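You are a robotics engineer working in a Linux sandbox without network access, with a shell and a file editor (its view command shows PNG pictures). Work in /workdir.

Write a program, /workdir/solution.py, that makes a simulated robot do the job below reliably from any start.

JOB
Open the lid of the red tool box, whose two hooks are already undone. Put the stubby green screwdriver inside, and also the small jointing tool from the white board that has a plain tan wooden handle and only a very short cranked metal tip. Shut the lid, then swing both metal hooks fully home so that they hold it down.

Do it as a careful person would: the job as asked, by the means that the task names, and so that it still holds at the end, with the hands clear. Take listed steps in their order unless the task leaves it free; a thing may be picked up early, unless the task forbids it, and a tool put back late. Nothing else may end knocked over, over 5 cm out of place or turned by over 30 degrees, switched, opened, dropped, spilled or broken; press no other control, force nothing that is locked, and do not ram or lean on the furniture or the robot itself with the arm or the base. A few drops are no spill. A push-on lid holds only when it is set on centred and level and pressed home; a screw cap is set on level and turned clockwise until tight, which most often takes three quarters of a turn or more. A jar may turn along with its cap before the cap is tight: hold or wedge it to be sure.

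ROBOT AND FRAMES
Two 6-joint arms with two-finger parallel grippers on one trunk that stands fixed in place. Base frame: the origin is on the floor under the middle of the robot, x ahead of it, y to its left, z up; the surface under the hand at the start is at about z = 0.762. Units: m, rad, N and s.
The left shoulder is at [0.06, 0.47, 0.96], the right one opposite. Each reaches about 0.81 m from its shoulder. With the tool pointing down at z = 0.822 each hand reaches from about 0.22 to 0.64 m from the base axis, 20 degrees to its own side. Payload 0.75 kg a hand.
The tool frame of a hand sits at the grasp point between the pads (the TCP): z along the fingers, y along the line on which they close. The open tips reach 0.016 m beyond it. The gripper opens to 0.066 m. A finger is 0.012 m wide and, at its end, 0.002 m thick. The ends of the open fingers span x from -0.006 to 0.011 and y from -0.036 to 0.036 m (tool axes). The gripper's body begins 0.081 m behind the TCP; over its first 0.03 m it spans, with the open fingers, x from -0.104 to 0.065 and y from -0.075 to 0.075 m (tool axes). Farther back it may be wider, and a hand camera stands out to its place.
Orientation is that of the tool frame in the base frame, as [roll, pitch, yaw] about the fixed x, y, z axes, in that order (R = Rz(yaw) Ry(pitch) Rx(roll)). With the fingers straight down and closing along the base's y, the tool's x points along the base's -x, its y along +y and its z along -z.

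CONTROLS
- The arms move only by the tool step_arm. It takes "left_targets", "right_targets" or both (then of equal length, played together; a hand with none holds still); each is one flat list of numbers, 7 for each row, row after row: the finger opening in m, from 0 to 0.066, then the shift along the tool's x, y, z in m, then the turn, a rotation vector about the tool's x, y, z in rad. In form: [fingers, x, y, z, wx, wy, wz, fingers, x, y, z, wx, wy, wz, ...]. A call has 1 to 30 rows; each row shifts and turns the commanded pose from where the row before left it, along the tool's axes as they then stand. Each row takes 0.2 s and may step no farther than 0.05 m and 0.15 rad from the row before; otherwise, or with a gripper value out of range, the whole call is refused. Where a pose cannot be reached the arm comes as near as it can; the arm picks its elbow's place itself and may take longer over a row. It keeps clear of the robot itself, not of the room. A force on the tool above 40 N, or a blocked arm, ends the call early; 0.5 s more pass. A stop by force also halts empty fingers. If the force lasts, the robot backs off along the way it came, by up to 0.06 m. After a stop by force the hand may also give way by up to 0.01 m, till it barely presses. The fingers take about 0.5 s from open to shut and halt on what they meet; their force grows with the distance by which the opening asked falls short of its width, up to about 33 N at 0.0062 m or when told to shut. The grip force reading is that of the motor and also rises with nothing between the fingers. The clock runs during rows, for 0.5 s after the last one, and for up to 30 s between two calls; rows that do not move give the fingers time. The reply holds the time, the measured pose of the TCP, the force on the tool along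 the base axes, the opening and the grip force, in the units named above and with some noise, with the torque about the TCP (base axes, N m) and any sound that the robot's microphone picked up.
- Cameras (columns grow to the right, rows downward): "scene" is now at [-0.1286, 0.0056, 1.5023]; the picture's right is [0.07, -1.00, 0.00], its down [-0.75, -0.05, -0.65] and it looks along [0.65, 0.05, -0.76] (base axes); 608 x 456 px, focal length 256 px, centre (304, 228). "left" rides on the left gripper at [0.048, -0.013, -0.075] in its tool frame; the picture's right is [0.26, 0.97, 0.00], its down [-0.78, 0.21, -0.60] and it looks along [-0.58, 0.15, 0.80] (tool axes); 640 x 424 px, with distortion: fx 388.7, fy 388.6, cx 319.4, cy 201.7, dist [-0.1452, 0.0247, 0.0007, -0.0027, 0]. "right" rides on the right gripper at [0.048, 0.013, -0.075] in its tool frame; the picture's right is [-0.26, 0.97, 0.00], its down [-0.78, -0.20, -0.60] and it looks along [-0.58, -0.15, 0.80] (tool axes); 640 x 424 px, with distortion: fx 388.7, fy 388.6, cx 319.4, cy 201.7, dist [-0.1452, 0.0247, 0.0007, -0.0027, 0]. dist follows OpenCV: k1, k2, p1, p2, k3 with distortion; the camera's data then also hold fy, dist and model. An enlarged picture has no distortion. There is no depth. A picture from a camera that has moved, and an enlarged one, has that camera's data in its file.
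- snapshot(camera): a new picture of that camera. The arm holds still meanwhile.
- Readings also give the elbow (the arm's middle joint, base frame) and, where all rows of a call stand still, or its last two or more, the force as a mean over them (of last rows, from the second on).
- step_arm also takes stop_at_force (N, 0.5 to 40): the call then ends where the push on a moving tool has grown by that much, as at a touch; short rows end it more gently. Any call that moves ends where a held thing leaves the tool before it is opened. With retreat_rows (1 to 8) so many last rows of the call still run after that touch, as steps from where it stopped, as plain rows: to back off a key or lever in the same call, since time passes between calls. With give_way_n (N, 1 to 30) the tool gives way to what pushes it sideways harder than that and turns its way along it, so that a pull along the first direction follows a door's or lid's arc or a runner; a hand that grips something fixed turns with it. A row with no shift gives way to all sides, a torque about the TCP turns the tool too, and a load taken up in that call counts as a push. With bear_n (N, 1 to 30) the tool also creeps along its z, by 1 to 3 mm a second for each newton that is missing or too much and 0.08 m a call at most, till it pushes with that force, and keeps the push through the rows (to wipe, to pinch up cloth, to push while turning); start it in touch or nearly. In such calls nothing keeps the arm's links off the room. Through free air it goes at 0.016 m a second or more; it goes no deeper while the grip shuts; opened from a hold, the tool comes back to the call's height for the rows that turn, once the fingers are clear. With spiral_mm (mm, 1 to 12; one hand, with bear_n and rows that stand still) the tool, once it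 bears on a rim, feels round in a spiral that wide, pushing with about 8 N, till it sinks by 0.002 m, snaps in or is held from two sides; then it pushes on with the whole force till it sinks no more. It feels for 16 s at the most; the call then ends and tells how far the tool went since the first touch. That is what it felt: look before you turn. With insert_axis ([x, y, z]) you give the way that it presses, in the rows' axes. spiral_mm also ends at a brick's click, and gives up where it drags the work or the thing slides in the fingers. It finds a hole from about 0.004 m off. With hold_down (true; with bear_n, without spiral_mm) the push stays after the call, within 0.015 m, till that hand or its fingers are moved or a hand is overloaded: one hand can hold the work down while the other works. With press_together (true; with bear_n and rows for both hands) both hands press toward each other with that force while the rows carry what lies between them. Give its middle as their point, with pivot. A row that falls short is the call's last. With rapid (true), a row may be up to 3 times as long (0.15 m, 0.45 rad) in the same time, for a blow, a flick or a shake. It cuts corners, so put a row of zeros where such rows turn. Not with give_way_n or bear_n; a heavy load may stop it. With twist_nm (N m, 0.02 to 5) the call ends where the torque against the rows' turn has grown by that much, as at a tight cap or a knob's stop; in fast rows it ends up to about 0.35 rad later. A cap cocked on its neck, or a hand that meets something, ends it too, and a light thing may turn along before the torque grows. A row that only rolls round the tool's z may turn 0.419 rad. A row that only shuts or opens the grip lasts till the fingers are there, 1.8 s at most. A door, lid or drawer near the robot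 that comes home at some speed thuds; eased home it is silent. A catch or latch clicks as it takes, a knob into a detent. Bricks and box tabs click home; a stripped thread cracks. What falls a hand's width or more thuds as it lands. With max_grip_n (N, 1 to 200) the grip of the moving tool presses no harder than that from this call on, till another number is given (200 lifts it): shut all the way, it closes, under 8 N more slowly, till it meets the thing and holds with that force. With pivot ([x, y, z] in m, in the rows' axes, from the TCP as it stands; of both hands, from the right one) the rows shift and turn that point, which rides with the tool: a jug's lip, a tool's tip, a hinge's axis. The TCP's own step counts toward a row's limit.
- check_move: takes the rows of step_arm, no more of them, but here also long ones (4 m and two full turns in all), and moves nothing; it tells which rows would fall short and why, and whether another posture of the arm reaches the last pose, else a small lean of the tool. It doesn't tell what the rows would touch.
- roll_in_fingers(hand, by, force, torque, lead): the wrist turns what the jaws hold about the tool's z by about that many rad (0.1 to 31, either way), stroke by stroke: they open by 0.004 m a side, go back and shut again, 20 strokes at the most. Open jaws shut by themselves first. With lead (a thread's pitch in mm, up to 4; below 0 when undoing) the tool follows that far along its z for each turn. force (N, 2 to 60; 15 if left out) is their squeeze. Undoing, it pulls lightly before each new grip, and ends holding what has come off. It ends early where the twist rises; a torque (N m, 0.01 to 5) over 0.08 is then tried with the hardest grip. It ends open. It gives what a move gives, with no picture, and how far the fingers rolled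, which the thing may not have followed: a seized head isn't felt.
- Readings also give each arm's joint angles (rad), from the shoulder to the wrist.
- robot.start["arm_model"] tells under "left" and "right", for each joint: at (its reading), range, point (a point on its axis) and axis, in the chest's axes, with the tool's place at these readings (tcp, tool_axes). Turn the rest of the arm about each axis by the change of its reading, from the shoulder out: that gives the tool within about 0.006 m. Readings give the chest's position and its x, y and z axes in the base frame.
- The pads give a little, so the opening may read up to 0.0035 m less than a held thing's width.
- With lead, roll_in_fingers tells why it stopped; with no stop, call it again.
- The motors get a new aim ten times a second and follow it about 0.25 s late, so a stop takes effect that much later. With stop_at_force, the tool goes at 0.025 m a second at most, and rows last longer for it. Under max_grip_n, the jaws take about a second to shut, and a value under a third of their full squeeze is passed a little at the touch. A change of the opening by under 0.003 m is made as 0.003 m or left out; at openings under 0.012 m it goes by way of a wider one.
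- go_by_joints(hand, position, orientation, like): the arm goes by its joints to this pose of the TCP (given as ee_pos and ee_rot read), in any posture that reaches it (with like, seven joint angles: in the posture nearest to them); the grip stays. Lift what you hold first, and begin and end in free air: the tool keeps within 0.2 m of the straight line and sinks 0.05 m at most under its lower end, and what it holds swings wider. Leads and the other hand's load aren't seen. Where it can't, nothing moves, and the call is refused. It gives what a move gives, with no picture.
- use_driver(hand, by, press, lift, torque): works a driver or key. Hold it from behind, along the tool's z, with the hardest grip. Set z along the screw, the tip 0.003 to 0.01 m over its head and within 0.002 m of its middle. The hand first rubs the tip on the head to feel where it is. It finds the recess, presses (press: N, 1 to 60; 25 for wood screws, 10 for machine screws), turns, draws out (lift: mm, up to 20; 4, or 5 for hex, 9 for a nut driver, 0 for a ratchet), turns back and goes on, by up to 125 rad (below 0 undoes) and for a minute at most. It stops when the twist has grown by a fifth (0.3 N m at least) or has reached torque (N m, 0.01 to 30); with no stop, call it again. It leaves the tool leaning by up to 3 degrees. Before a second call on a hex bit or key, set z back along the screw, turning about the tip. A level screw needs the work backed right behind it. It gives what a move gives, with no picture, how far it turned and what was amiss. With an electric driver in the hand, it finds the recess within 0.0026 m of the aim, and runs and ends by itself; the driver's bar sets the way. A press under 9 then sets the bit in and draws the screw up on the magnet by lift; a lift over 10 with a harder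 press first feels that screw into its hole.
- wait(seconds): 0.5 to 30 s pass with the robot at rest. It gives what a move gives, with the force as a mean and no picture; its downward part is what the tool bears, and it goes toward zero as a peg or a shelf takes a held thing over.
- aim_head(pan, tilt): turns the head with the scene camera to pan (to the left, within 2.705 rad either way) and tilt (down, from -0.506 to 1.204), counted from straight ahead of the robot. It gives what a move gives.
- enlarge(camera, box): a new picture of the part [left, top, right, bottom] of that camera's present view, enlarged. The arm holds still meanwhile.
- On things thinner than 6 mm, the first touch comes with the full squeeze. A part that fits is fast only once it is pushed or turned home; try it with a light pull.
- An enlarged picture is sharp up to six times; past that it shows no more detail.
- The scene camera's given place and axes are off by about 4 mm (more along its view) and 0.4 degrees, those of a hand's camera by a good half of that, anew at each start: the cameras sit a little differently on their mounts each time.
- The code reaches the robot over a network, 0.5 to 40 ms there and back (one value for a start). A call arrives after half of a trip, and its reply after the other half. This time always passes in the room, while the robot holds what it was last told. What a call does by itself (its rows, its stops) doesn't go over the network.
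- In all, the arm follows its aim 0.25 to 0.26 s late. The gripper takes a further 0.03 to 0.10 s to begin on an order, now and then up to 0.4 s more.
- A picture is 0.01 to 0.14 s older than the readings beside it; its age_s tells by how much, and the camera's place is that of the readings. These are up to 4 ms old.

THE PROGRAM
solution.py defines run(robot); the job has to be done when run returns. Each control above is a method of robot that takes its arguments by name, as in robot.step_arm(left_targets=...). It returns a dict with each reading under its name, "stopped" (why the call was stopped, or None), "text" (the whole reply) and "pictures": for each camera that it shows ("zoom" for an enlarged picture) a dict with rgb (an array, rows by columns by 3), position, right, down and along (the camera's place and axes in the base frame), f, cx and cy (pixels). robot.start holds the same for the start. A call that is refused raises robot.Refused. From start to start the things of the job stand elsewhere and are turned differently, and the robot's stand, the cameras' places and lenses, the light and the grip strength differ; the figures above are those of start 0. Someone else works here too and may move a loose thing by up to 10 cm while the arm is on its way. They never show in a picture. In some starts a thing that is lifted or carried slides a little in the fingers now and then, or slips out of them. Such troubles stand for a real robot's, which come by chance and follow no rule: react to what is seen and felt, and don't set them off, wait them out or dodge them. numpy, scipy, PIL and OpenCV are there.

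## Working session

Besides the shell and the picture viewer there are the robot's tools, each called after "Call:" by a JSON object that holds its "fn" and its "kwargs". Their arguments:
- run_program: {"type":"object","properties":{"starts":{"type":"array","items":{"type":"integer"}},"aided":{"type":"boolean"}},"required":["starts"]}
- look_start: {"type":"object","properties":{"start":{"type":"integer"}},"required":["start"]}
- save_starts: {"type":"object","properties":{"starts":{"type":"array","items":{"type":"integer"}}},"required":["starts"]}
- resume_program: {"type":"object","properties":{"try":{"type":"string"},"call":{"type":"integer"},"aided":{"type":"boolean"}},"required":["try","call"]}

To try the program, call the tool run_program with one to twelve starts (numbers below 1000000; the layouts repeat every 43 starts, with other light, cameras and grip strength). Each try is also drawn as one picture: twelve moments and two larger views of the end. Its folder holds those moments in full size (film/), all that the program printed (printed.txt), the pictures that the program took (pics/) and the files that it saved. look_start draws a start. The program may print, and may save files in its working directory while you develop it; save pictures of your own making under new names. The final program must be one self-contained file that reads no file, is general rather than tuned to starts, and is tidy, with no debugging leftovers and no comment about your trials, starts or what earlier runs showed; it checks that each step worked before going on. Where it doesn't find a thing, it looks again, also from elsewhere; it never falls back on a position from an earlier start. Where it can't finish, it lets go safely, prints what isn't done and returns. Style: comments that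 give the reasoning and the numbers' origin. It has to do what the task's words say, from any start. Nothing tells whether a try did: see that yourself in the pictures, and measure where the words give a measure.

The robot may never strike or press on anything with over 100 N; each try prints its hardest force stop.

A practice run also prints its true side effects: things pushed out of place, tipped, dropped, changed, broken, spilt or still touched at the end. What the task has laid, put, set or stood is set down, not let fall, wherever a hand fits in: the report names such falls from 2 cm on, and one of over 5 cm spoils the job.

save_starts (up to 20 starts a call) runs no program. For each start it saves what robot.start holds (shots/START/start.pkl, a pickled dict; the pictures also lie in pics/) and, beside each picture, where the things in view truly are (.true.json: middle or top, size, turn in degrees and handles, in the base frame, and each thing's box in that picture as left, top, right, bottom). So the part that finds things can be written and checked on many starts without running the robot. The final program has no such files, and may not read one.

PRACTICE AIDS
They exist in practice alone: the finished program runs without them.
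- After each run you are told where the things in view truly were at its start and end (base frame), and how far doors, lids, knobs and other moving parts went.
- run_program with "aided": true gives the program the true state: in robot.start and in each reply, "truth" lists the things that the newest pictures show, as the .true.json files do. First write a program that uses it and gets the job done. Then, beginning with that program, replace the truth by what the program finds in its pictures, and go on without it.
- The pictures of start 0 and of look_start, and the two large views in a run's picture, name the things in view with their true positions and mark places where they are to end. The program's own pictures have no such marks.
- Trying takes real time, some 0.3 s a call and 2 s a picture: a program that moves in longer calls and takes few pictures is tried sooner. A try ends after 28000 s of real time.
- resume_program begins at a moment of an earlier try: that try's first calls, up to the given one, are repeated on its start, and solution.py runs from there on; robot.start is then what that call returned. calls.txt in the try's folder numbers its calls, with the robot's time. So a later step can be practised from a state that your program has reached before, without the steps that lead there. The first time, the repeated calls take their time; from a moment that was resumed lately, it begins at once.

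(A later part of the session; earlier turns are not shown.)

```bash
cd /workdir && cat src/c_sight.py src/d_arm.py
```

```text
# ---------------------------------------------------------------- pictures
HEAD = 0                           # the scene camera, beside LEFT and RIGHT


class Picture:
    """A picture with its lens, its camera's given pose and the best estimate of the true one."""

    def __init__(self, data, camera, motors):
        self.rgb, self.camera, self.motors = data["rgb"], camera, motors
        self.given = shift(data["position"])
        axes = np.array([data["right"], data["down"], data["along"]]).T
        self.given[:3, :3] = Rotation.from_matrix(axes).as_matrix()
        self.pose = self.given
        self.focal = np.array([data["f"], data.get("fy", data["f"])])
        self.centre = np.array([data["cx"], data["cy"]]) - 0.5
        self.dist = np.array(data.get("dist", np.zeros(5)), float)
        # The square root evens out contrast between the lamps' glare and the shadows.
        self.tone = cv2.GaussianBlur(np.sqrt(self.rgb.astype(np.float32) + 4), (0, 0), 1.0)
        self.free = np.ones(self.rgb.shape[:2], np.float32)

    @property
    def eye(self):
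        return self.pose[:3, 3]

    def pixels(self, points, pose=None):
        pose = self.pose if pose is None else pose
        d = (points - pose[:3, 3]) @ pose[:3, :3]
        depth = np.maximum(d[..., 2], 1e-4)
        x, y = d[..., 0] / depth, d[..., 1] / depth
        k1, k2, p1, p2 = self.dist[:4]
        r = np.minimum(x * x + y * y, 2)           # the lens model holds only near the picture
        k = 1 + r * (k1 + r * k2)
        tangential = np.minimum(r, 1) < 1
        uv = np.stack([x * k + tangential * (2 * p1 * x * y + p2 * (r + 2 * x * x)),
                       y * k + tangential * (2 * p2 * x * y + p1 * (r + 2 * y * y))], -1)
        return np.clip(uv * self.focal + self.centre, -1e4, 1e4)

    def rays(self, uv):
        """Unit lines of sight through pixels (n, 2)."""
        flat = cv2.undistortPoints(((uv - self.centre) / self.focal)[:, None], np.eye(3), self.dist)
        return unit(np.c_[flat[:, 0], np.ones(len(uv))]) @ self.pose[:3, :3].T

    def mask(self, centres, radii):
        """Marks what these balls cover, with a margin that grows with their distance."""
        height, width = self.free.shape
        u, v = np.meshgrid(np.arange(1.5, width, 4), np.arange(1.5, height, 4))
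        far = np.linalg.norm(centres - self.eye, axis=1)
        radii = radii + 0.002 + 0.015 * far
        ahead = far > radii + 0.012                # the camera itself sits within some
        cosines = self.rays(np.c_[u.ravel(), v.ravel()]) @ unit(centres - self.eye)[ahead].T
        covered = (cosines > np.sqrt(1 - (radii / far)[ahead] ** 2)).any(1).reshape(u.shape)
        self.free = cv2.resize(np.float32(~covered), (width, height))

    def shows(self, points):
        return sample(self.free, self.pixels(points)) > 0.99

    def from_above(self, middle, radius, pixel):
        """What a camera in the same place would see of a level square if it looked straight down."""
        steps = np.arange(-radius, radius, pixel)
        x, y = np.meshgrid(middle[0] + steps, middle[1] - steps)
        uv = self.pixels(np.stack([x, y, 0 * x + middle[2]], -1))
        blur = 0.4 * pixel * self.focal[0] / np.linalg.norm(middle - self.eye)
        top = Picture(dict(rgb=sample(cv2.GaussianBlur(self.rgb, (0, 0), blur), uv),
                           position=self.eye, right=X, down=-Y, along=-Z,
                           f=(self.eye[2] - middle[2]) / pixel,
                           cx=(self.eye[0] - x[0, 0]) / pixel + 0.5,
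                           cy=(y[0, 0] - self.eye[1]) / pixel + 0.5), self.camera, self.motors)
        top.free = cv2.erode(sample(self.free, uv), np.ones((3, 3)))
        return top

    def normals(self, points, ways):
        """Pixels of points on edges, and the directions across those edges in the picture."""
        uv = self.pixels(points)
        along = unit(self.pixels(points + 1e-4 * ways) - uv + 1e-12)
        return uv, along[..., ::-1] * [1, -1]

    def edge_maps(self, slack):
        """Edge strength, 0 to 1, across each of 12 directions, within slack pixels."""
        gx, gy = (cv2.Sobel(self.tone, -1, *d) / 4 for d in ((1, 0), (0, 1)))
        maps = []
        for a in degrees(0, 165, 15):
            c, s = np.float32([np.cos(a), np.sin(a)])
            across = np.linalg.norm(gx * c + gy * s, axis=2)
            across = np.maximum(across - np.linalg.norm(gy * c - gx * s, axis=2), 0)
            strength = np.where(self.free > 0.99, across / (across + 1), 0.15)
            maps.append(cv2.dilate(strength, np.ones((2 * slack + 1,) * 2, np.uint8)))
        return np.array(maps)

    def edge_strength(self, maps, points, ways):
        uv, normal = self.normals(points, ways)
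        u, v = np.moveaxis(np.rint(uv).astype(int), -1, 0)
        inside = (u >= 0) & (v >= 0) & (u < maps.shape[2]) & (v < maps.shape[1])
        return np.where(inside, maps[direction_bins(normal), v * inside, u * inside], 0.15)

    def redness(self):
        """Red over green: the box's paint keeps this under the blue lamp as under the orange."""
        red, green = self.tone[..., 0] ** 2, self.tone[..., 1] ** 2
        return (red - green) / (red + green + 20)


def direction_bins(normals):
    return np.rint(np.arctan2(normals[..., 1], normals[..., 0]) * 12 / np.pi).astype(int) % 12


def sample(image, uv, outside=0):
    """The image's values at pixels (..., 2)."""
    flat = np.float32(uv).reshape(-1, 2)
    padded = np.resize(flat, (len(flat) // 1000 + 1, 1000, 2))
    values = cv2.remap(image, padded, None, cv2.INTER_LINEAR, borderValue=(outside,) * 4)
    return values.reshape(-1, *image.shape[2:])[:len(flat)].reshape(uv.shape[:-1] + image.shape[2:])


def hidden(eye, points, solids):
    """Whether a solid stands between the eye and each point."""
    result = np.zeros(len(points), bool)
    for into, half, _ in solids:
        start = into[:3, :3] @ eye + into[:3, 3]
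        way = place(into, points) - start + 1e-12
        near, far = np.sort([(-half - start) / way, (half - start) / way], 0)
        result |= (near.max(1) < np.minimum(far.min(1), 0.99)) & (far.min(1) > 0)
    return result


def cuboid_edges(T, low, high, eye, step, radius=0.0):
    """Points on the edges of a cuboid that face the eye, and those edges' directions."""
    eye = place(inv(T), [eye])[0]
    low, high = np.minimum(low, high), np.maximum(low, high)
    points, ways = [], []
    for a, sb, sc in itertools.product(range(3), (-1, 1), (-1, 1)):
        way, faces = np.eye(3)[a], np.eye(3)[[(a + 1) % 3, (a + 2) % 3]] * [[sb], [sc]]
        out = faces.sum(0)
        corner = np.where(out > 0, high, low) * np.abs(out)
        facing = faces @ (eye - corner) > 0
        if facing.any():
            # A rounded edge shows its middle between two faces, else where sight grazes it.
            bulge = unit(out if facing.all() else np.cross(way, eye - corner))
            bulge *= np.sign(bulge @ out)
            t = np.arange(low[a] + 2 * radius + step / 2, high[a] - 2 * radius, step)
            points.append(corner + radius * (bulge - out) + np.outer(t, way))
            ways.append(np.tile(way, (len(t), 1)))
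    return place(T, np.concatenate(points)), np.concatenate(ways) @ T[:3, :3].T


def box_parts(box, angle):
    """The box as one cuboid, or as two with its lid open."""
    w, l = HALF_W, HALF_L
    if angle == 0:
        return [(box, (-w, -l, 0), (w, l, LID_TOP))]
    return [(box, (-w, -l, 0), (w, l, RIM)),
            (box @ lid_pose(angle), (-w, -l, RIM), (w, l, LID_TOP))]


def box_edges(box, angle, eye, step, others=()):
    parts = box_parts(box, angle)
    edges = []
    for part in parts:
        points, ways = cuboid_edges(*part, eye, step, 0.004)
        seen = ~hidden(eye, points, [block(*p) for p in parts if p is not part] + list(others))
        edges.append(np.c_[points, ways][seen])
    return np.hsplit(np.concatenate(edges), 2)


def box_scores(picture, maps, angle, box, moves):
    """How well the picture fits the box when that is shifted by each of these moves (n, 3).

    Its edges should be edges in the picture, with red inside them.
    """
    red = np.clip(picture.redness(), 0, 0.35) * picture.free + 0.1 * (1 - picture.free)
    points, ways = box_edges(box, angle, picture.eye, 0.025)
    lattice = np.array(grid((0.12, 0.88), np.linspace(0.04, 0.96, 7), (0.12, 0.88))).T
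    inside = np.concatenate([place(T, low + lattice * np.subtract(high, low))
                             for T, low, high in box_parts(box, angle)])
    return (picture.edge_strength(maps, points + moves[:, None], ways).mean(1)
            + 1.5 * sample(red, picture.pixels(inside + moves[:, None])).mean(1))


def search_box(picture, angle):
    """The best match for the box anywhere within reach, as (score, x, y, yaw)."""

    def best(maps, x, y, yaw, moves):
        scores = box_scores(picture, maps, angle, on_bench(x, y, yaw), moves)
        return scores.max(), *((x, y) + moves[scores.argmax(), :2]), yaw

    scale = picture.focal[0] / 256
    coarse, fine = picture.edge_maps(round(2 * scale)), picture.edge_maps(round(0.7 * scale))
    far = np.array(grid(np.arange(-0.14, 0.26, 0.014), np.arange(-0.45, 0.45, 0.014), [0])).T
    near = np.array(grid(*[np.linspace(-0.02, 0.02, 11)] * 2, [0])).T
    found = sorted(best(coarse, 0.4, 0, yaw, far) for yaw in degrees(-90, 266 if angle else 86, 4))
    return max(best(fine, x, y, yaw + by, near)
               for _, x, y, yaw in found[-6:] for by in degrees(-3, 3, 1.5))


def lid_seen(picture, box):
    """Whether the picture fits the box better with its lid shut or wide open: that angle."""
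    maps = picture.edge_maps(4)
    near = np.array(grid(*[np.linspace(-0.02, 0.02, 9)] * 2, [0])).T
    scores = [box_scores(picture, maps, angle, box, near).max() for angle in (0, LID_OPEN)]
    note("lid", np.round(scores, 2))
    return LID_OPEN * np.argmax(scores)


def hook_scores(picture, box, end):
    """How well the picture's edges fit a hook at each whole degree from -10 to 90."""
    maps = picture.edge_maps(1)
    scores = []
    for angle in degrees(-10, 90, 1):
        T = box @ hook_pose(end, angle)
        edges = [cuboid_edges(T, low, high, picture.eye, 0.002)
                 for low, high in HOOK_PARTS * [1, end, 1]]
        points, ways = (np.concatenate(e) for e in zip(*edges))
        scores.append(picture.edge_strength(maps, points, ways).mean())
    return np.array(scores)


# ---------------------------------------------------------------- what is truly where
class Estimate:
    """A Kalman filter for the box's pose and for the errors of the cameras and the arms.

    The hands lie some degrees from where their motors say.  An offset on each joint accounts
    for that, and every picture of the box, whose shape is known, tells something about them.
    """
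    BOX = slice(0, 3)
    MOUNT = {HEAD: slice(3, 9), LEFT: slice(9, 15), RIGHT: slice(15, 21)}
    JOINTS = {LEFT: slice(21, 27), RIGHT: slice(27, 33)}

    def __init__(self):
        self.x = np.zeros(33)
        head = [0.004, 0.004, 0.006] + [0.007] * 3
        hand = [0.002] * 3 + [0.004] * 3
        offsets = [0.014, 0.008, 0.012, 0.035, 0.028, 0.028]       # the wrist's are the larger
        self.P = np.diag(np.r_[1, 1, 1, head, hand, hand, offsets, offsets] ** 2)
        self.random = np.random.default_rng(0)

    @property
    def box(self):
        return on_bench(*self.x[self.BOX])

    def offsets(self, side):
        return self.x[self.JOINTS[side]]

    def set_box(self, box, spread):
        self.x[self.BOX] = *box[:2, 3], yaw_of(box)
        self.P[self.BOX] = self.P[:, self.BOX] = 0
        self.loosen_box(spread)

    def loosen_box(self, spread):
        """The box may have slid by about so much, at its middle and at its ends."""
        self.P[self.BOX, self.BOX] += np.diag([spread, spread, spread / HALF_L]) ** 2

    def camera(self, picture, x=None):
        x, side = self.x if x is None else x, picture.camera
        pose = picture.given @ nudge(x[self.MOUNT[side]])
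        if side == HEAD:
            return pose
        true = tool_pose(side, picture.motors + x[self.JOINTS[side]])
        return true @ inv(tool_pose(side, picture.motors)) @ pose

    def learn(self, picture, angle, others):
        """Fits the box's edges in a picture and takes that in.  Tells whether they fitted."""
        if picture.camera != HEAD:         # the offsets drift a little with posture and load
            joints_ = self.JOINTS[picture.camera]
            self.P[joints_, joints_] += 0.002 ** 2 * np.eye(6)

        def seen_from(x):
            return inv(on_bench(*x[self.BOX])) @ self.camera(picture, x)

        back = inv(seen_from(self.x))
        H = np.array([twist(seen_from(self.x + d) @ back) for d in 1e-6 * np.eye(33)]).T / 1e-6
        S = H @ self.P @ H.T + np.diag([0.0005] * 3 + [0.001] * 3) ** 2
        fit = self.fit(picture, angle, others, S)
        if fit:
            gain = self.P @ H.T @ inv(S)
            self.x += gain @ fit[0]
            self.P -= gain @ (S - fit[1]) @ gain.T
        picture.pose = self.camera(picture)
        return bool(fit)

    def fit(self, picture, angle, others, S):
        """The camera's shift and turn in the box's frame, and their covariance, from prior S."""
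        box, given, root = self.box, self.camera(picture), np.linalg.cholesky(S)

        def posed(z):                      # z counts in standard deviations
            return box @ nudge(root @ z) @ inv(box) @ given

        z = np.zeros(6)
        for reach in (None, 10, 4, 3):
            picture.pose = posed(z)
            step = 4 * max(np.linalg.norm(picture.eye - box[:3, 3]) - 0.1, 0.15) / picture.focal[0]
            points, ways = box_edges(box, angle, picture.eye, step, others)
            shown = picture.shows(points)
            if shown.sum() < 30:
                return None
            points, ways = points[shown], ways[shown]
            uv, normal = picture.normals(points, ways)
            J = np.array([((picture.pixels(points, posed(z + d)) - uv) * normal).sum(1)
                          for d in 1e-3 * np.eye(6)]).T / 1e-3
            span = reach or int(np.clip(3 * np.linalg.norm(J, axis=1).max(), 8, 80))
            strength = edge_profiles(picture, uv, normal, span)
            if reach is None:
                z = self.search(strength, J, span)
                continue
            # The strongest edge near each point, to a fraction of a pixel.
            at = np.argmax(strength - 0.1 * np.linspace(-1, 1, 2 * span + 1) ** 2, 1)
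            rows, inner = np.arange(len(at)), np.clip(at, 1, 2 * span - 1)
            a, b, c = (strength[rows, inner + k] for k in (-1, 0, 1))
            good = (at == inner) & (b > 0.35)
            off = inner - span + np.clip(0.5 * (a - c) / (a - 2 * b + c - 1e-9), -1, 1)
            change = np.zeros(6)
            for scale in np.geomspace(span / 2, 1, 8):
                agree = good / (1 + ((off - J @ change) / scale) ** 2) ** 2
                # Neighbouring points err alike, so each counts as if it were 3 px uncertain.
                A = J.T @ (agree[:, None] * J) / 9 + np.eye(6)
                change = np.linalg.solve(A, J.T @ (agree * off) / 9 - z)
            z = z + change
        self.support = (agree > 0.3).mean(), len(agree), np.linalg.norm(z)
        if (agree > 0.3).mean() < 0.4 or np.linalg.norm(z) > 7:
            return None
        return root @ z, root @ inv(A) @ root.T

    def search(self, strength, J, span):
        """Random search, narrowing in rounds, for the pose that puts most points on edges."""
        poses = self.random.normal(size=(8000, 6)) * 1.2
        for width, spread in ((9, 0.3), (7, 0.2), (5, 0.1), (3, 0.05), (3, 0.03), (1, 0)):
            table = np.pad(maximum_filter1d(strength, width, axis=1), ((0, 0), (1, 1)),
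                           constant_values=0.25)
            at = np.clip(np.rint(poses @ J.T).astype(int) + span + 1, 0, 2 * span + 2)
            score = table[np.arange(len(J)), at].sum(1) - (poses ** 2).sum(1)
            best = poses[np.argsort(-score)[:40]]
            poses = np.r_[best, np.repeat(best, 60, 0) + self.random.normal(size=(2400, 6)) * spread]
        return best[0]


def edge_profiles(picture, uv, normal, span):
    """Edge strength, 0 to 1, at each pixel within span across the given edge points."""
    line = uv[:, None] + normal[:, None] * np.arange(-span - 1, span + 2)[:, None]
    along = normal[:, None, ::-1] * [2, -2]
    tone = sum(sample(picture.tone, line + k * along) for k in (-1, 0, 1)) / 3
    contrast = np.linalg.norm(tone[:, 2:] - tone[:, :-2], axis=2)
    free = sample(picture.free, line) > 0.99
    return np.where(free[:, 2:] & free[:, :-2], contrast / (contrast + 1), 0.25)


# ---------------------------------------------------------------- moving the arms
FAST, SLOW = 0.028, 0.008          # metres a row: through free air, and near or at things


class Halted(Trouble):
    """The robot ended a move early."""


class Arm:
    """One arm, moved in true joint angles.

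    A soft joint with friction comes to rest short of its command, and lower.  So the command
    leads the wanted angle by that much, on whichever side the joint last moved to.
    """

    def __init__(self, side, estimate, start):
        self.side, self.name, self.estimate = side, NAME[side], estimate
        self.opening, self.load = OPEN, None
        self.pulling = np.zeros(6)         # -1 to 1: where in its play each joint's command lies
        self.read(start)
        self.planned = self.motors         # what the present command should give in free air
        self.mount = inv(self.pose) @ Picture(start["pictures"][self.name], side, None).given

    def read(self, reply):
        T = shift(reply[self.name + "_ee_pos"])
        T[:3, :3] = Rotation.from_euler("xyz", reply[self.name + "_ee_rot"]).as_matrix()
        self.motors = joints(self.side, T)[0]
        self.width = reply[self.name + "_grip_width"]

    @property
    def q(self):
        return self.motors + self.estimate.offsets(self.side)

    @property
    def pose(self):
        return tool_pose(self.side, self.q)

    def command(self):
        """The commanded pose.  Play and sag were measured on free moves in many postures."""
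        heading = turn(2, -self.side * self.planned[0]) @ shift(-shoulder(self.side))
        lever = np.dot([1 / 2, 1 / 3, 1 / 6], [(heading @ T)[0, 3]      # of the arm's weight
                                                for T in links(self.side, self.planned)])
        play = np.array([0.0033, 0.010 + 0.026 * abs(lever), 0.0075, 0.0032, 0.0044, 0.0033])
        sag = np.array([0, 0.068 * lever, 0.0055, 0, 0, 0])
        return tool_pose(self.side, self.planned + play * self.pulling - sag)

    def rows(self, way):
        """Rows for step_arm that lead through these motor angles."""
        rows = []
        for motors in way:
            before = self.command()
            turned = np.clip((motors - self.planned) / 0.001, -0.7, 0.7)
            self.pulling, self.planned = np.clip(self.pulling + turned, -1, 1), motors
            rows += [self.opening, *twist(inv(before) @ self.command())]
        return [float(value) for value in rows]

    def along(self, poses):
        """True joint angles along straight lines from where the hand is meant to be."""
        first = tool_pose(self.side, self.planned + self.estimate.offsets(self.side))
        poses = [first, *np.reshape(poses, (-1, 4, 4))]
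        line = [between(a, b, t) for a, b in zip(poses, poses[1:]) for t in np.linspace(0, 1, 6)]
        return joints(self.side, np.array(line))[0]


class Arms(dict):
    """Both arms by side, and the moves that they make alone or together."""

    def __init__(self, robot, estimate):
        super().__init__({side: Arm(side, estimate, robot.start) for side in NAME})
        self.robot = robot

    def call(self, rows, **options):
        try:
            reply = self.robot.step_arm(**{NAME[side] + "_targets": rows[side] for side in rows},
                                        **options)
        except self.robot.Refused as refusal:
            raise Trouble(f"a move was refused: {refusal}") from refusal
        for arm in self.values():
            arm.read(reply)
        if reply["stopped"]:
            for side in rows:
                self[side].planned, self[side].pulling = self[side].motors, np.zeros(6)
            raise Halted(str(reply["stopped"]))

    def play(self, ways, pace, pressing=False, ease=0):
        """Moves arms along their true joint angles, in step, at about this pace.

        Afterward a hand's lag is taken to last, so that the next move makes up for it, unless
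        the hand is pressing on something.  The last bit, as long as ease, goes at a quarter pace.
        """
        ways = {side: np.r_[[self[side].planned], way - self[side].estimate.offsets(side)]
                for side, way in ways.items()}
        effort = 0
        for side, way in ways.items():
            poses = tool_pose(side, way)
            steps = np.array([apart(a, b) for a, b in zip(poses, poses[1:])])
            effort = np.maximum(effort, np.c_[steps, np.abs(np.diff(way, axis=0))].dot(
                np.diag([1] + [0.25] * 7)).max(1))
        done = np.r_[0, np.cumsum(effort + 1e-9)]
        done += 3 * np.maximum(done - max(done[-1] - ease, 0), 0)
        marks = np.linspace(0, done[-1], max(4, 2 + int(done[-1] / pace)))[1:]
        for part in np.array_split(marks, 1 + len(marks) // 30):
            self.call({side: self[side].rows(interp1d(done, way, axis=0)(part))
                       for side, way in ways.items()})
        for side in () if pressing else ways:
            self[side].planned = self[side].motors

    def move(self, side, poses, pace=SLOW, pressing=False, ease=0):
        self.play({side: self[side].along(poses)}, pace, pressing, ease)

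    def follow(self, side, path, pace=SLOW, ease=0):
        """Goes along a path from where the hand has got to on it."""
        nearest = np.linalg.norm(path[:, :3, 3] - self[side].pose[:3, 3], axis=1).argmin()
        self.move(side, path[min(nearest + 1, len(path) - 1):], pace, ease=ease)

    def settle(self, side, pose, within=0.002):
        """Goes to a pose nearby, and corrects what is left.  Returns the distance left."""
        for _ in range(3):
            self.move(side, pose)
            left = apart(self[side].pose, pose)[0]
            if left < within or left > 0.012:      # that far off, something is in the way
                break
        return left

    def grip(self, side, opening, force=200):
        self[side].opening = opening
        self.call({side: [opening, 0, 0, 0, 0, 0, 0]}, max_grip_n=force)
        return self[side].width

    def open(self, side, opening):
        if self[side].opening != opening:
            self.grip(side, opening)
```

```bash
cd /workdir && cat src/e_things.py && cat dev/z_aid.py dev/z_log.py dev/lib.py
```

```text
# ---------------------------------------------------------------- the other things on the bench
def search_tin(picture, around=None):
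    """The best match for the tin's outline, as (score, place): anywhere, or around a place."""
    a = degrees(0, 350, 10)
    rim = np.c_[TIN_R * np.cos(a), TIN_R * np.sin(a), 0 * a + TIN_TOP]
    if around is None:
        x, y = grid(np.arange(0.26, 0.62, 0.007), np.arange(-0.55, 0.55, 0.007))
    else:
        x, y = grid(*(middle + np.linspace(-0.015, 0.015, 21) for middle in around))
    feet = np.c_[x, y, 0 * x][:, None]
    across = TIN_R * unit(np.cross(feet - picture.eye, Z))
    heights = np.outer(np.linspace(TABLE + 0.02, TIN_TOP - 0.02, 9), Z)
    flanks = np.concatenate([feet + across + heights, feet - across + heights], 1)
    maps = picture.edge_maps(2 if around is None else 1)
    score = (picture.edge_strength(maps, feet + rim, unit(np.cross(Z, rim))).mean(1)
             + picture.edge_strength(maps, flanks, Z).mean(1)) / 2
    return score.max(), feet[score.argmax(), 0, :2]


def bench_edge(picture, solids):
    """The x of the bench's near edge: the farthest long line across it, else the robot's deck."""
    maps = picture.edge_maps(1)
    y = np.arange(-0.4, 0.7, 0.005)
    for x in np.arange(0.36, 0.22, -0.003):
        points = np.c_[0 * y + x, y, 0 * y + TABLE]
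        points = points[(clearance(points[:, None], 0.05, solids) > 0) & picture.shows(points)]
        if len(points) > 20 and np.median(picture.edge_strength(maps, points, Y)) > 0.55:
            break
    return x


def tool_rings(tool):
    """A tool as rings: centres, axes, radii, and their normals' parts along and across the axis."""
    rings = []
    for a, b in zip(np.array(tool.outline), np.array(tool.outline[1:])):
        way, count = unit(b - a), int(np.ceil(np.linalg.norm(b - a) / (0.15 * tool.half)))
        rings += [(x, 0, 0, *X, r, -way[1], way[0])
                  for x, r in a + np.outer(np.arange(count) + 0.5, b - a) / count]
    for a, b in zip(np.array(tool.metal), np.array(tool.metal[1:])):
        rings += [(*(a + t * (b - a)), 0, *unit(b - a), 0, METAL_R, 0, 1)
                  for t in np.linspace(0.2, 0.95, 4)]
    return np.hsplit(np.array(rings), [3, 6, 7, 8])


def tool_maps(picture, tool, pixel, slack):
    """What speaks for a tool at each pixel, 0 to 1: edges by direction, then two of its colours.

    pixel is the width of a pixel at the tool, slack how far off an edge may lie.  The lamps
    are blue and orange, so only green against the mean of red and blue tells a colour for sure.
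    """
    tone = np.log(cv2.GaussianBlur(picture.tone, (0, 0), max(0.0008 / pixel, 0.5)) ** 2 + 4)
    red, green, blue = np.moveaxis(tone, 2, 0)
    tint = green - (red + blue) / 2
    if tool is SCREWDRIVER:            # green ends and a grey middle
        ends = np.clip(np.minimum(tint - 0.1, green - red + 0.15) / 0.15, 0, 1)
        colours = ends, 1 - ends
    else:                              # plain wood, where the other handles are speckled
        rough = np.abs(cv2.Laplacian(tone[..., 1], -1)) * (0.001 / pixel) ** 2
        rough = cv2.GaussianBlur(rough, (0, 0), 0.002 / pixel)
        colours = (np.exp(-(tint / 0.15) ** 2) / (1 + (rough / 0.03) ** 2),) * 2
    maps = np.r_[picture.edge_maps(int(round(slack / pixel))), colours]
    return np.pad(np.where(picture.free > 0.99, maps, UNSEEN), ((0, 0), (1, 1), (1, 1)),
                  constant_values=UNSEEN)


UNSEEN = 0.4


def tool_probes(picture, tool, poses):
    """Where to look in tool_maps for a tool at each pose: (map, row, column) and the weights."""
    centre, axis, radius, along, across = tool_rings(tool)
    sight = unit(centre - place(inv(poses), [picture.eye]))
    ahead = (sight * axis).sum(-1, keepdims=True)
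    away = unit(sight - ahead * axis)
    side = np.cross(axis, away)
    # The outline lies where the surface's normal is square to the line of sight.
    cos = -along * ahead / (across * np.sqrt(1 - ahead ** 2))
    radials = [np.clip(cos, -1, 1) * away + s * np.sqrt(np.maximum(1 - cos ** 2, 0)) * side
               for s in (-1, 1)]
    points = np.concatenate([centre + radius * radial for radial in radials], 1)
    ways = np.concatenate([np.cross(along * axis + across * radial, sight) for radial in radials], 1)
    uv, normal = picture.normals(place(poses, points), ways @ np.swapaxes(poses[:, :3, :3], 1, 2))
    metal = radius[:, 0] == METAL_R
    edges = (np.abs(cos[..., 0]) < 1) * ~metal
    edges = np.tile(0.2 * edges / (edges.sum(1, keepdims=True) + 1e-9) + 0.125 * metal / metal.sum(), 2)
    ends = (centre[:, 0] < -0.7 * tool.half) | (centre[:, 0] > 0.56 * tool.half)
    body = ~metal & (radius[:, 0] > 0.65 * tool.radius)
    skin = np.concatenate([(centre + radius * (s * side - np.sqrt(1 - s * s) * away))[:, body]
                           for s in (-0.5, 0, 0.5)], 1)
    ends = np.tile(ends[body], 3)
    colours = 0.175 / np.where(ends, ends.sum(), (~ends).sum()) + 0 * skin[..., 0]
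    uv = np.rint(np.concatenate([uv, picture.pixels(place(poses, skin))], 1)).astype(int) + 1
    layers = np.concatenate([direction_bins(normal), 13 - ends + 0 * uv[:, -len(ends):, 0]], 1)
    return (layers, uv[..., 1], uv[..., 0]), np.concatenate([edges, colours], 1)


def tool_scores(picture, maps, tool, poses):
    (layers, rows, columns), weights = tool_probes(picture, tool, poses)
    rows, columns = np.clip(rows, 0, maps.shape[1] - 1), np.clip(columns, 0, maps.shape[2] - 1)
    return (weights * maps[layers, rows, columns]).sum(1)


def lying(tool, states):
    """Poses from (x, y, z, yaw, pitch, over); a cranked tip rests on the ground on either side."""
    x, y, z, yaw, pitch, over = np.moveaxis(states, -1, 0)
    droop = 0.2 * (tool is JOINTER)
    return on_bench(x, y, yaw, z) @ turn(1, pitch) @ turn(0, np.where(over, np.pi - droop, droop))


def scan_tool(picture, tool, middle, radius):
    """Rough states of the best matches for a tool, at the height of a point and near to it."""
    pixel = 0.0015
    top = picture.from_above(middle, radius + 0.1, pixel)
    maps = np.float32(tool_maps(top, tool, pixel, 0.002))
    yaw, over = grid(degrees(0, 355, 5), range(1 + (tool is JOINTER)))
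    states = np.c_[np.tile(middle, (len(yaw), 1)), yaw, 0 * yaw, over]
    (layers, rows, columns), weights = tool_probes(top, tool, lying(tool, states))
    n = int(radius / pixel)
    maps = np.pad(maps, ((0, 0), (20, 20), (20, 20)), constant_values=UNSEEN)
    found = []
    for state, *probes in zip(states, layers, rows + 20, columns + 20, np.float32(weights)):
        score = sum(w * maps[k, v - n:v + n:2, u - n:u + n:2] for k, v, u, w in zip(*probes))
        v, u = np.unravel_index(score.argmax(), score.shape)
        found.append((score.max(), *(state + pixel * np.array([2 * u - n, n - 2 * v, 0, 0, 0, 0]))))
    return np.array(sorted(found)[::-1])


def fit_tool(picture, tool, state, free):
    """Refines a state by a narrowing random search.  Returns the score and the state."""
    random = np.random.default_rng(0)
    sight = state[:3] - picture.eye
    pixel = np.linalg.norm(sight) / picture.focal[0]
    states = state[None]
    for slack, spreads in ((0.002, (1, 0.6)), (0.0005, (0.4, 0.25, 0.12))):
        maps = tool_maps(picture, tool, pixel, slack)
        for spread in spreads:
            steps = spread * random.normal(size=(400, 6)) * [0.003, 0.003, 0.008 * free, 0.05, 0.05 * free, 0]
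            steps[:, :2] += steps[:, 2:3] * sight[:2] / sight[2]       # along the line of sight
            states = np.r_[states, np.resize(states, steps.shape) + steps]
            scores = tool_scores(picture, maps, tool, lying(tool, states))
            states = states[np.argsort(-scores)[:10]]
    return scores.max(), states[0]

def _true(tool):
    if tool is SCREWDRIVER:
        t = TRUTH['stubby screwdriver']; return shift(t['centre']) @ turn(2, np.radians(t['yaw'])) @ shift([-0.0215, 0, 0.0005])
    t = TRUTH['short jointer']; return shift(t['centre']) @ turn(2, np.radians(t['yaw'])) @ shift([-0.0155, 0.0275, -0.001])
def _find(self, tool):
    if tool is JOINTER:
        self.zoom([0.68, -0.35, TABLE], 0.22)
        self.view(RIGHT, _true(tool)[:3, 3] + np.random.uniform(-0.05, 0.05, 3) * [1, 1, 0], 0.34)
    else: self.zoom([0.5, 0.3, TABLE + 0.1], 0.3)
    self.places[tool] = _true(tool)
def _spot(self, tool, picture):
    self.learn(picture); old = self.places[tool]; self.places[tool] = _true(tool)
    if apart(old, self.places[tool])[0] > 0.015: raise Trouble('it has been moved')
Job.find, Job.spot = _find, _spot


# ======== development only: logging ========
import pickle, time, traceback
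LOG = []; WHAT = ['']; TRUTH = {}; CALLS = [0]
np.set_printoptions(precision=3, suppress=True, linewidth=160)
def _note(*a):
    with open('notes.txt', 'a') as f: f.write('[%d] ' % CALLS[0] + ' '.join(str(x) for x in a) + '\n')
_print = print; note = _note
def print(*a): _note(*a); _print(*a)
class Spy:
    def __init__(s, r): s.r = r; s.start = r.start; s.Refused = r.Refused; s.eat(r.start)
    def eat(s, rep):
        for t in rep.get('truth') or []:
            old = TRUTH.get(t['name']); TRUTH[t['name']] = t; t['call'] = CALLS[0]
            if old and 'centre' in t and t['name'] not in ('tool box lid',) and 'hook' not in t['name'] and np.linalg.norm(np.subtract(old['centre'], t['centre'])) > 0.006: _note('  truth', t['name'], old['centre'], '->', t['centre'], t.get('yaw'))
    def __getattr__(s, n):
        def f(**k):
            CALLS[0] += 1; rep = getattr(s.r, n)(**k); s.eat(rep)
            if rep.get('stopped'): _note('STOPPED', rep['stopped'])
            for l in rep['text'].split('\n'):
                if any(w in l for w in ('sound', 'heard', 'hear', 'short')): _note('TEXT', l[:200])
            if n == 'step_arm':
                F = max(np.linalg.norm(rep[h + '_force']) for h in ('left', 'right'))
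                if F > 30: _note('force', round(F))
            return rep
        return f
def _wrap(cls, name, fmt=None):
    old = getattr(cls, name)
    def f(self, *a, **k):
        t = time.process_time()
        if not fmt: WHAT[0] = name + ''.join(' ' + x.name for x in a if hasattr(x, 'name')); _note('>', name, *[getattr(x, 'name', x) for x in a if not isinstance(x, np.ndarray)])
        r = old(self, *a, **k)
        if fmt: fmt(self, r, *a, **k)
        return r
    setattr(cls, name, f)
def _dev(self, p, data, camera):
    LOG.append(dict(call=CALLS[0], data={k: v for k, v in data.items() if k != 'rgb'}, jpg=cv2.imencode('.png', data['rgb'])[1], camera=camera, motors=p.motors, pose=p.pose, x=self.estimate.x.copy(), P=self.estimate.P.copy(), free=np.packbits(p.free > 0.99), lid=self.lid, truth=dict(TRUTH), places={t.name: p for t, p in self.places.items()}, tin=self.tin, held=self.held and (self.held.tool.name, self.held.side, self.held.grasp), hands={s: (a.pose, a.width) for s, a in self.arms.items()}, box=self.box, what=WHAT[0]))
    p.entry = LOG[-1]
def _learn(self, ok, p):
    e = ''
    if 'tool box' in TRUTH: e = ((self.box[:2, 3] - TRUTH['tool box']['centre'][:2]) * 1000).round(1), 'lid', TRUTH['tool box lid']['now']
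    p.entry['pose'] = p.pose; p.entry['box'] = self.box
    _note('  learn', p.camera, ok, np.round(getattr(self.estimate, 'support', 0), 2), 'box', self.estimate.x[:2].round(4), np.degrees(self.estimate.x[2]).round(1), e); self.estimate.support = 0
_wrap(Job, 'develop', _dev); _wrap(Job, 'learn', _learn)
_wrap(Arms, 'settle', lambda s, r, side, *a, **k: _note('  settle', side, round(r * 1000, 1)))
for n in ('survey', 'open_lid', 'shut_lid', 'pick', 'put', 'find', 'shut_hook', 'slide_box', 'calibrate', 'take_handle', 'hook_angle'): _wrap(Job, n)
_run = run
def run(robot):
    try: _run(Spy(robot))
    except Exception: _print(traceback.format_exc()[-700:]); _note(traceback.format_exc())
    finally: pickle.dump(LOG, open('log.pkl', 'wb')); _note('cpu', round(time.process_time()))
import sys,time,pickle,glob,json,os
exec(''.join(open(f).read() for f in sorted(glob.glob('/workdir/src/[a-y]_*.py'))))
from util import true_box,start_truth,montage,label,loadpic
np.set_printoptions(precision=3,suppress=True,linewidth=160)
def boxT(s):
    c,B=true_box(s);T=shift(c);T[:3,:3]=B;return T
def things(s):
    T=start_truth(s);a=T['stubby screwdriver']['centre']
    return shift(a)@turn(2,-np.pi/2)@shift([-0.0215,0,0.0005]),shift([a[0]+0.294,a[1]-0.643,0.791])@turn(2,np.radians(67))@shift([-0.0155,0.0275,0]),a[:2]
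def motors_of(r,side):
    T=shift(r[NAME[side]+'_ee_pos']);T[:3,:3]=Rotation.from_euler('xyz',r[NAME[side]+'_ee_rot']).as_matrix();return joints(side,T)[0]
def mkpic(data,cam,r):
    p=Picture(data,cam,motors_of(r,cam) if cam else None)
    b=[arm_balls(s,motors_of(r,s),r[NAME[s]+'_grip_width']) for s in(LEFT,RIGHT)];p.mask(*(np.concatenate(x) for x in zip(*b)));return p
def dots(im,p,P,col=(0,255,0),r=1):
    for u,v in p.pixels(P):cv2.circle(im,(int(u*16),int(v*16)),r*12,col,-1,cv2.LINE_AA,4)
def show(p):
    im=p.rgb.copy();im[cv2.morphologyEx(np.uint8(p.free>0.99),cv2.MORPH_GRADIENT,np.ones((2,2)))>0]=(0,255,255);return im
note=lambda *a:None
def entries(run):
    return pickle.load(open(glob.glob(f'/workdir/runs/{run}/log.pkl')[0],'rb'))
def epic(e):
    d=dict(e['data']);d['rgb']=cv2.imdecode(e['jpg'],1);p=Picture(d,e['camera'],e['motors']);p.pose=e['pose']
    h,w=p.free.shape;p.free=np.unpackbits(e['free'])[:h*w].reshape(h,w).astype(np.float32);return p
def truepose(e,tool):
    if tool is SCREWDRIVER:
        t=e['truth']['stubby screwdriver'];return shift(t['centre'])@turn(2,np.radians(t['yaw']))@shift([-0.0215,0,0.0005])
    t=e['truth']['short jointer'];return shift(t['centre'])@turn(2,np.radians(t['yaw']))@shift([-0.0155,0.0275,-0.001])
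def topview(p,T,hx,hy,res):
    A,B=np.meshgrid(np.arange(*hx,res),-np.arange(*hy,res))
    return sample(p.rgb,p.pixels(place(T,np.c_[A.ravel(),B.ravel(),0*A.ravel()]))).reshape(*A.shape,3)
```

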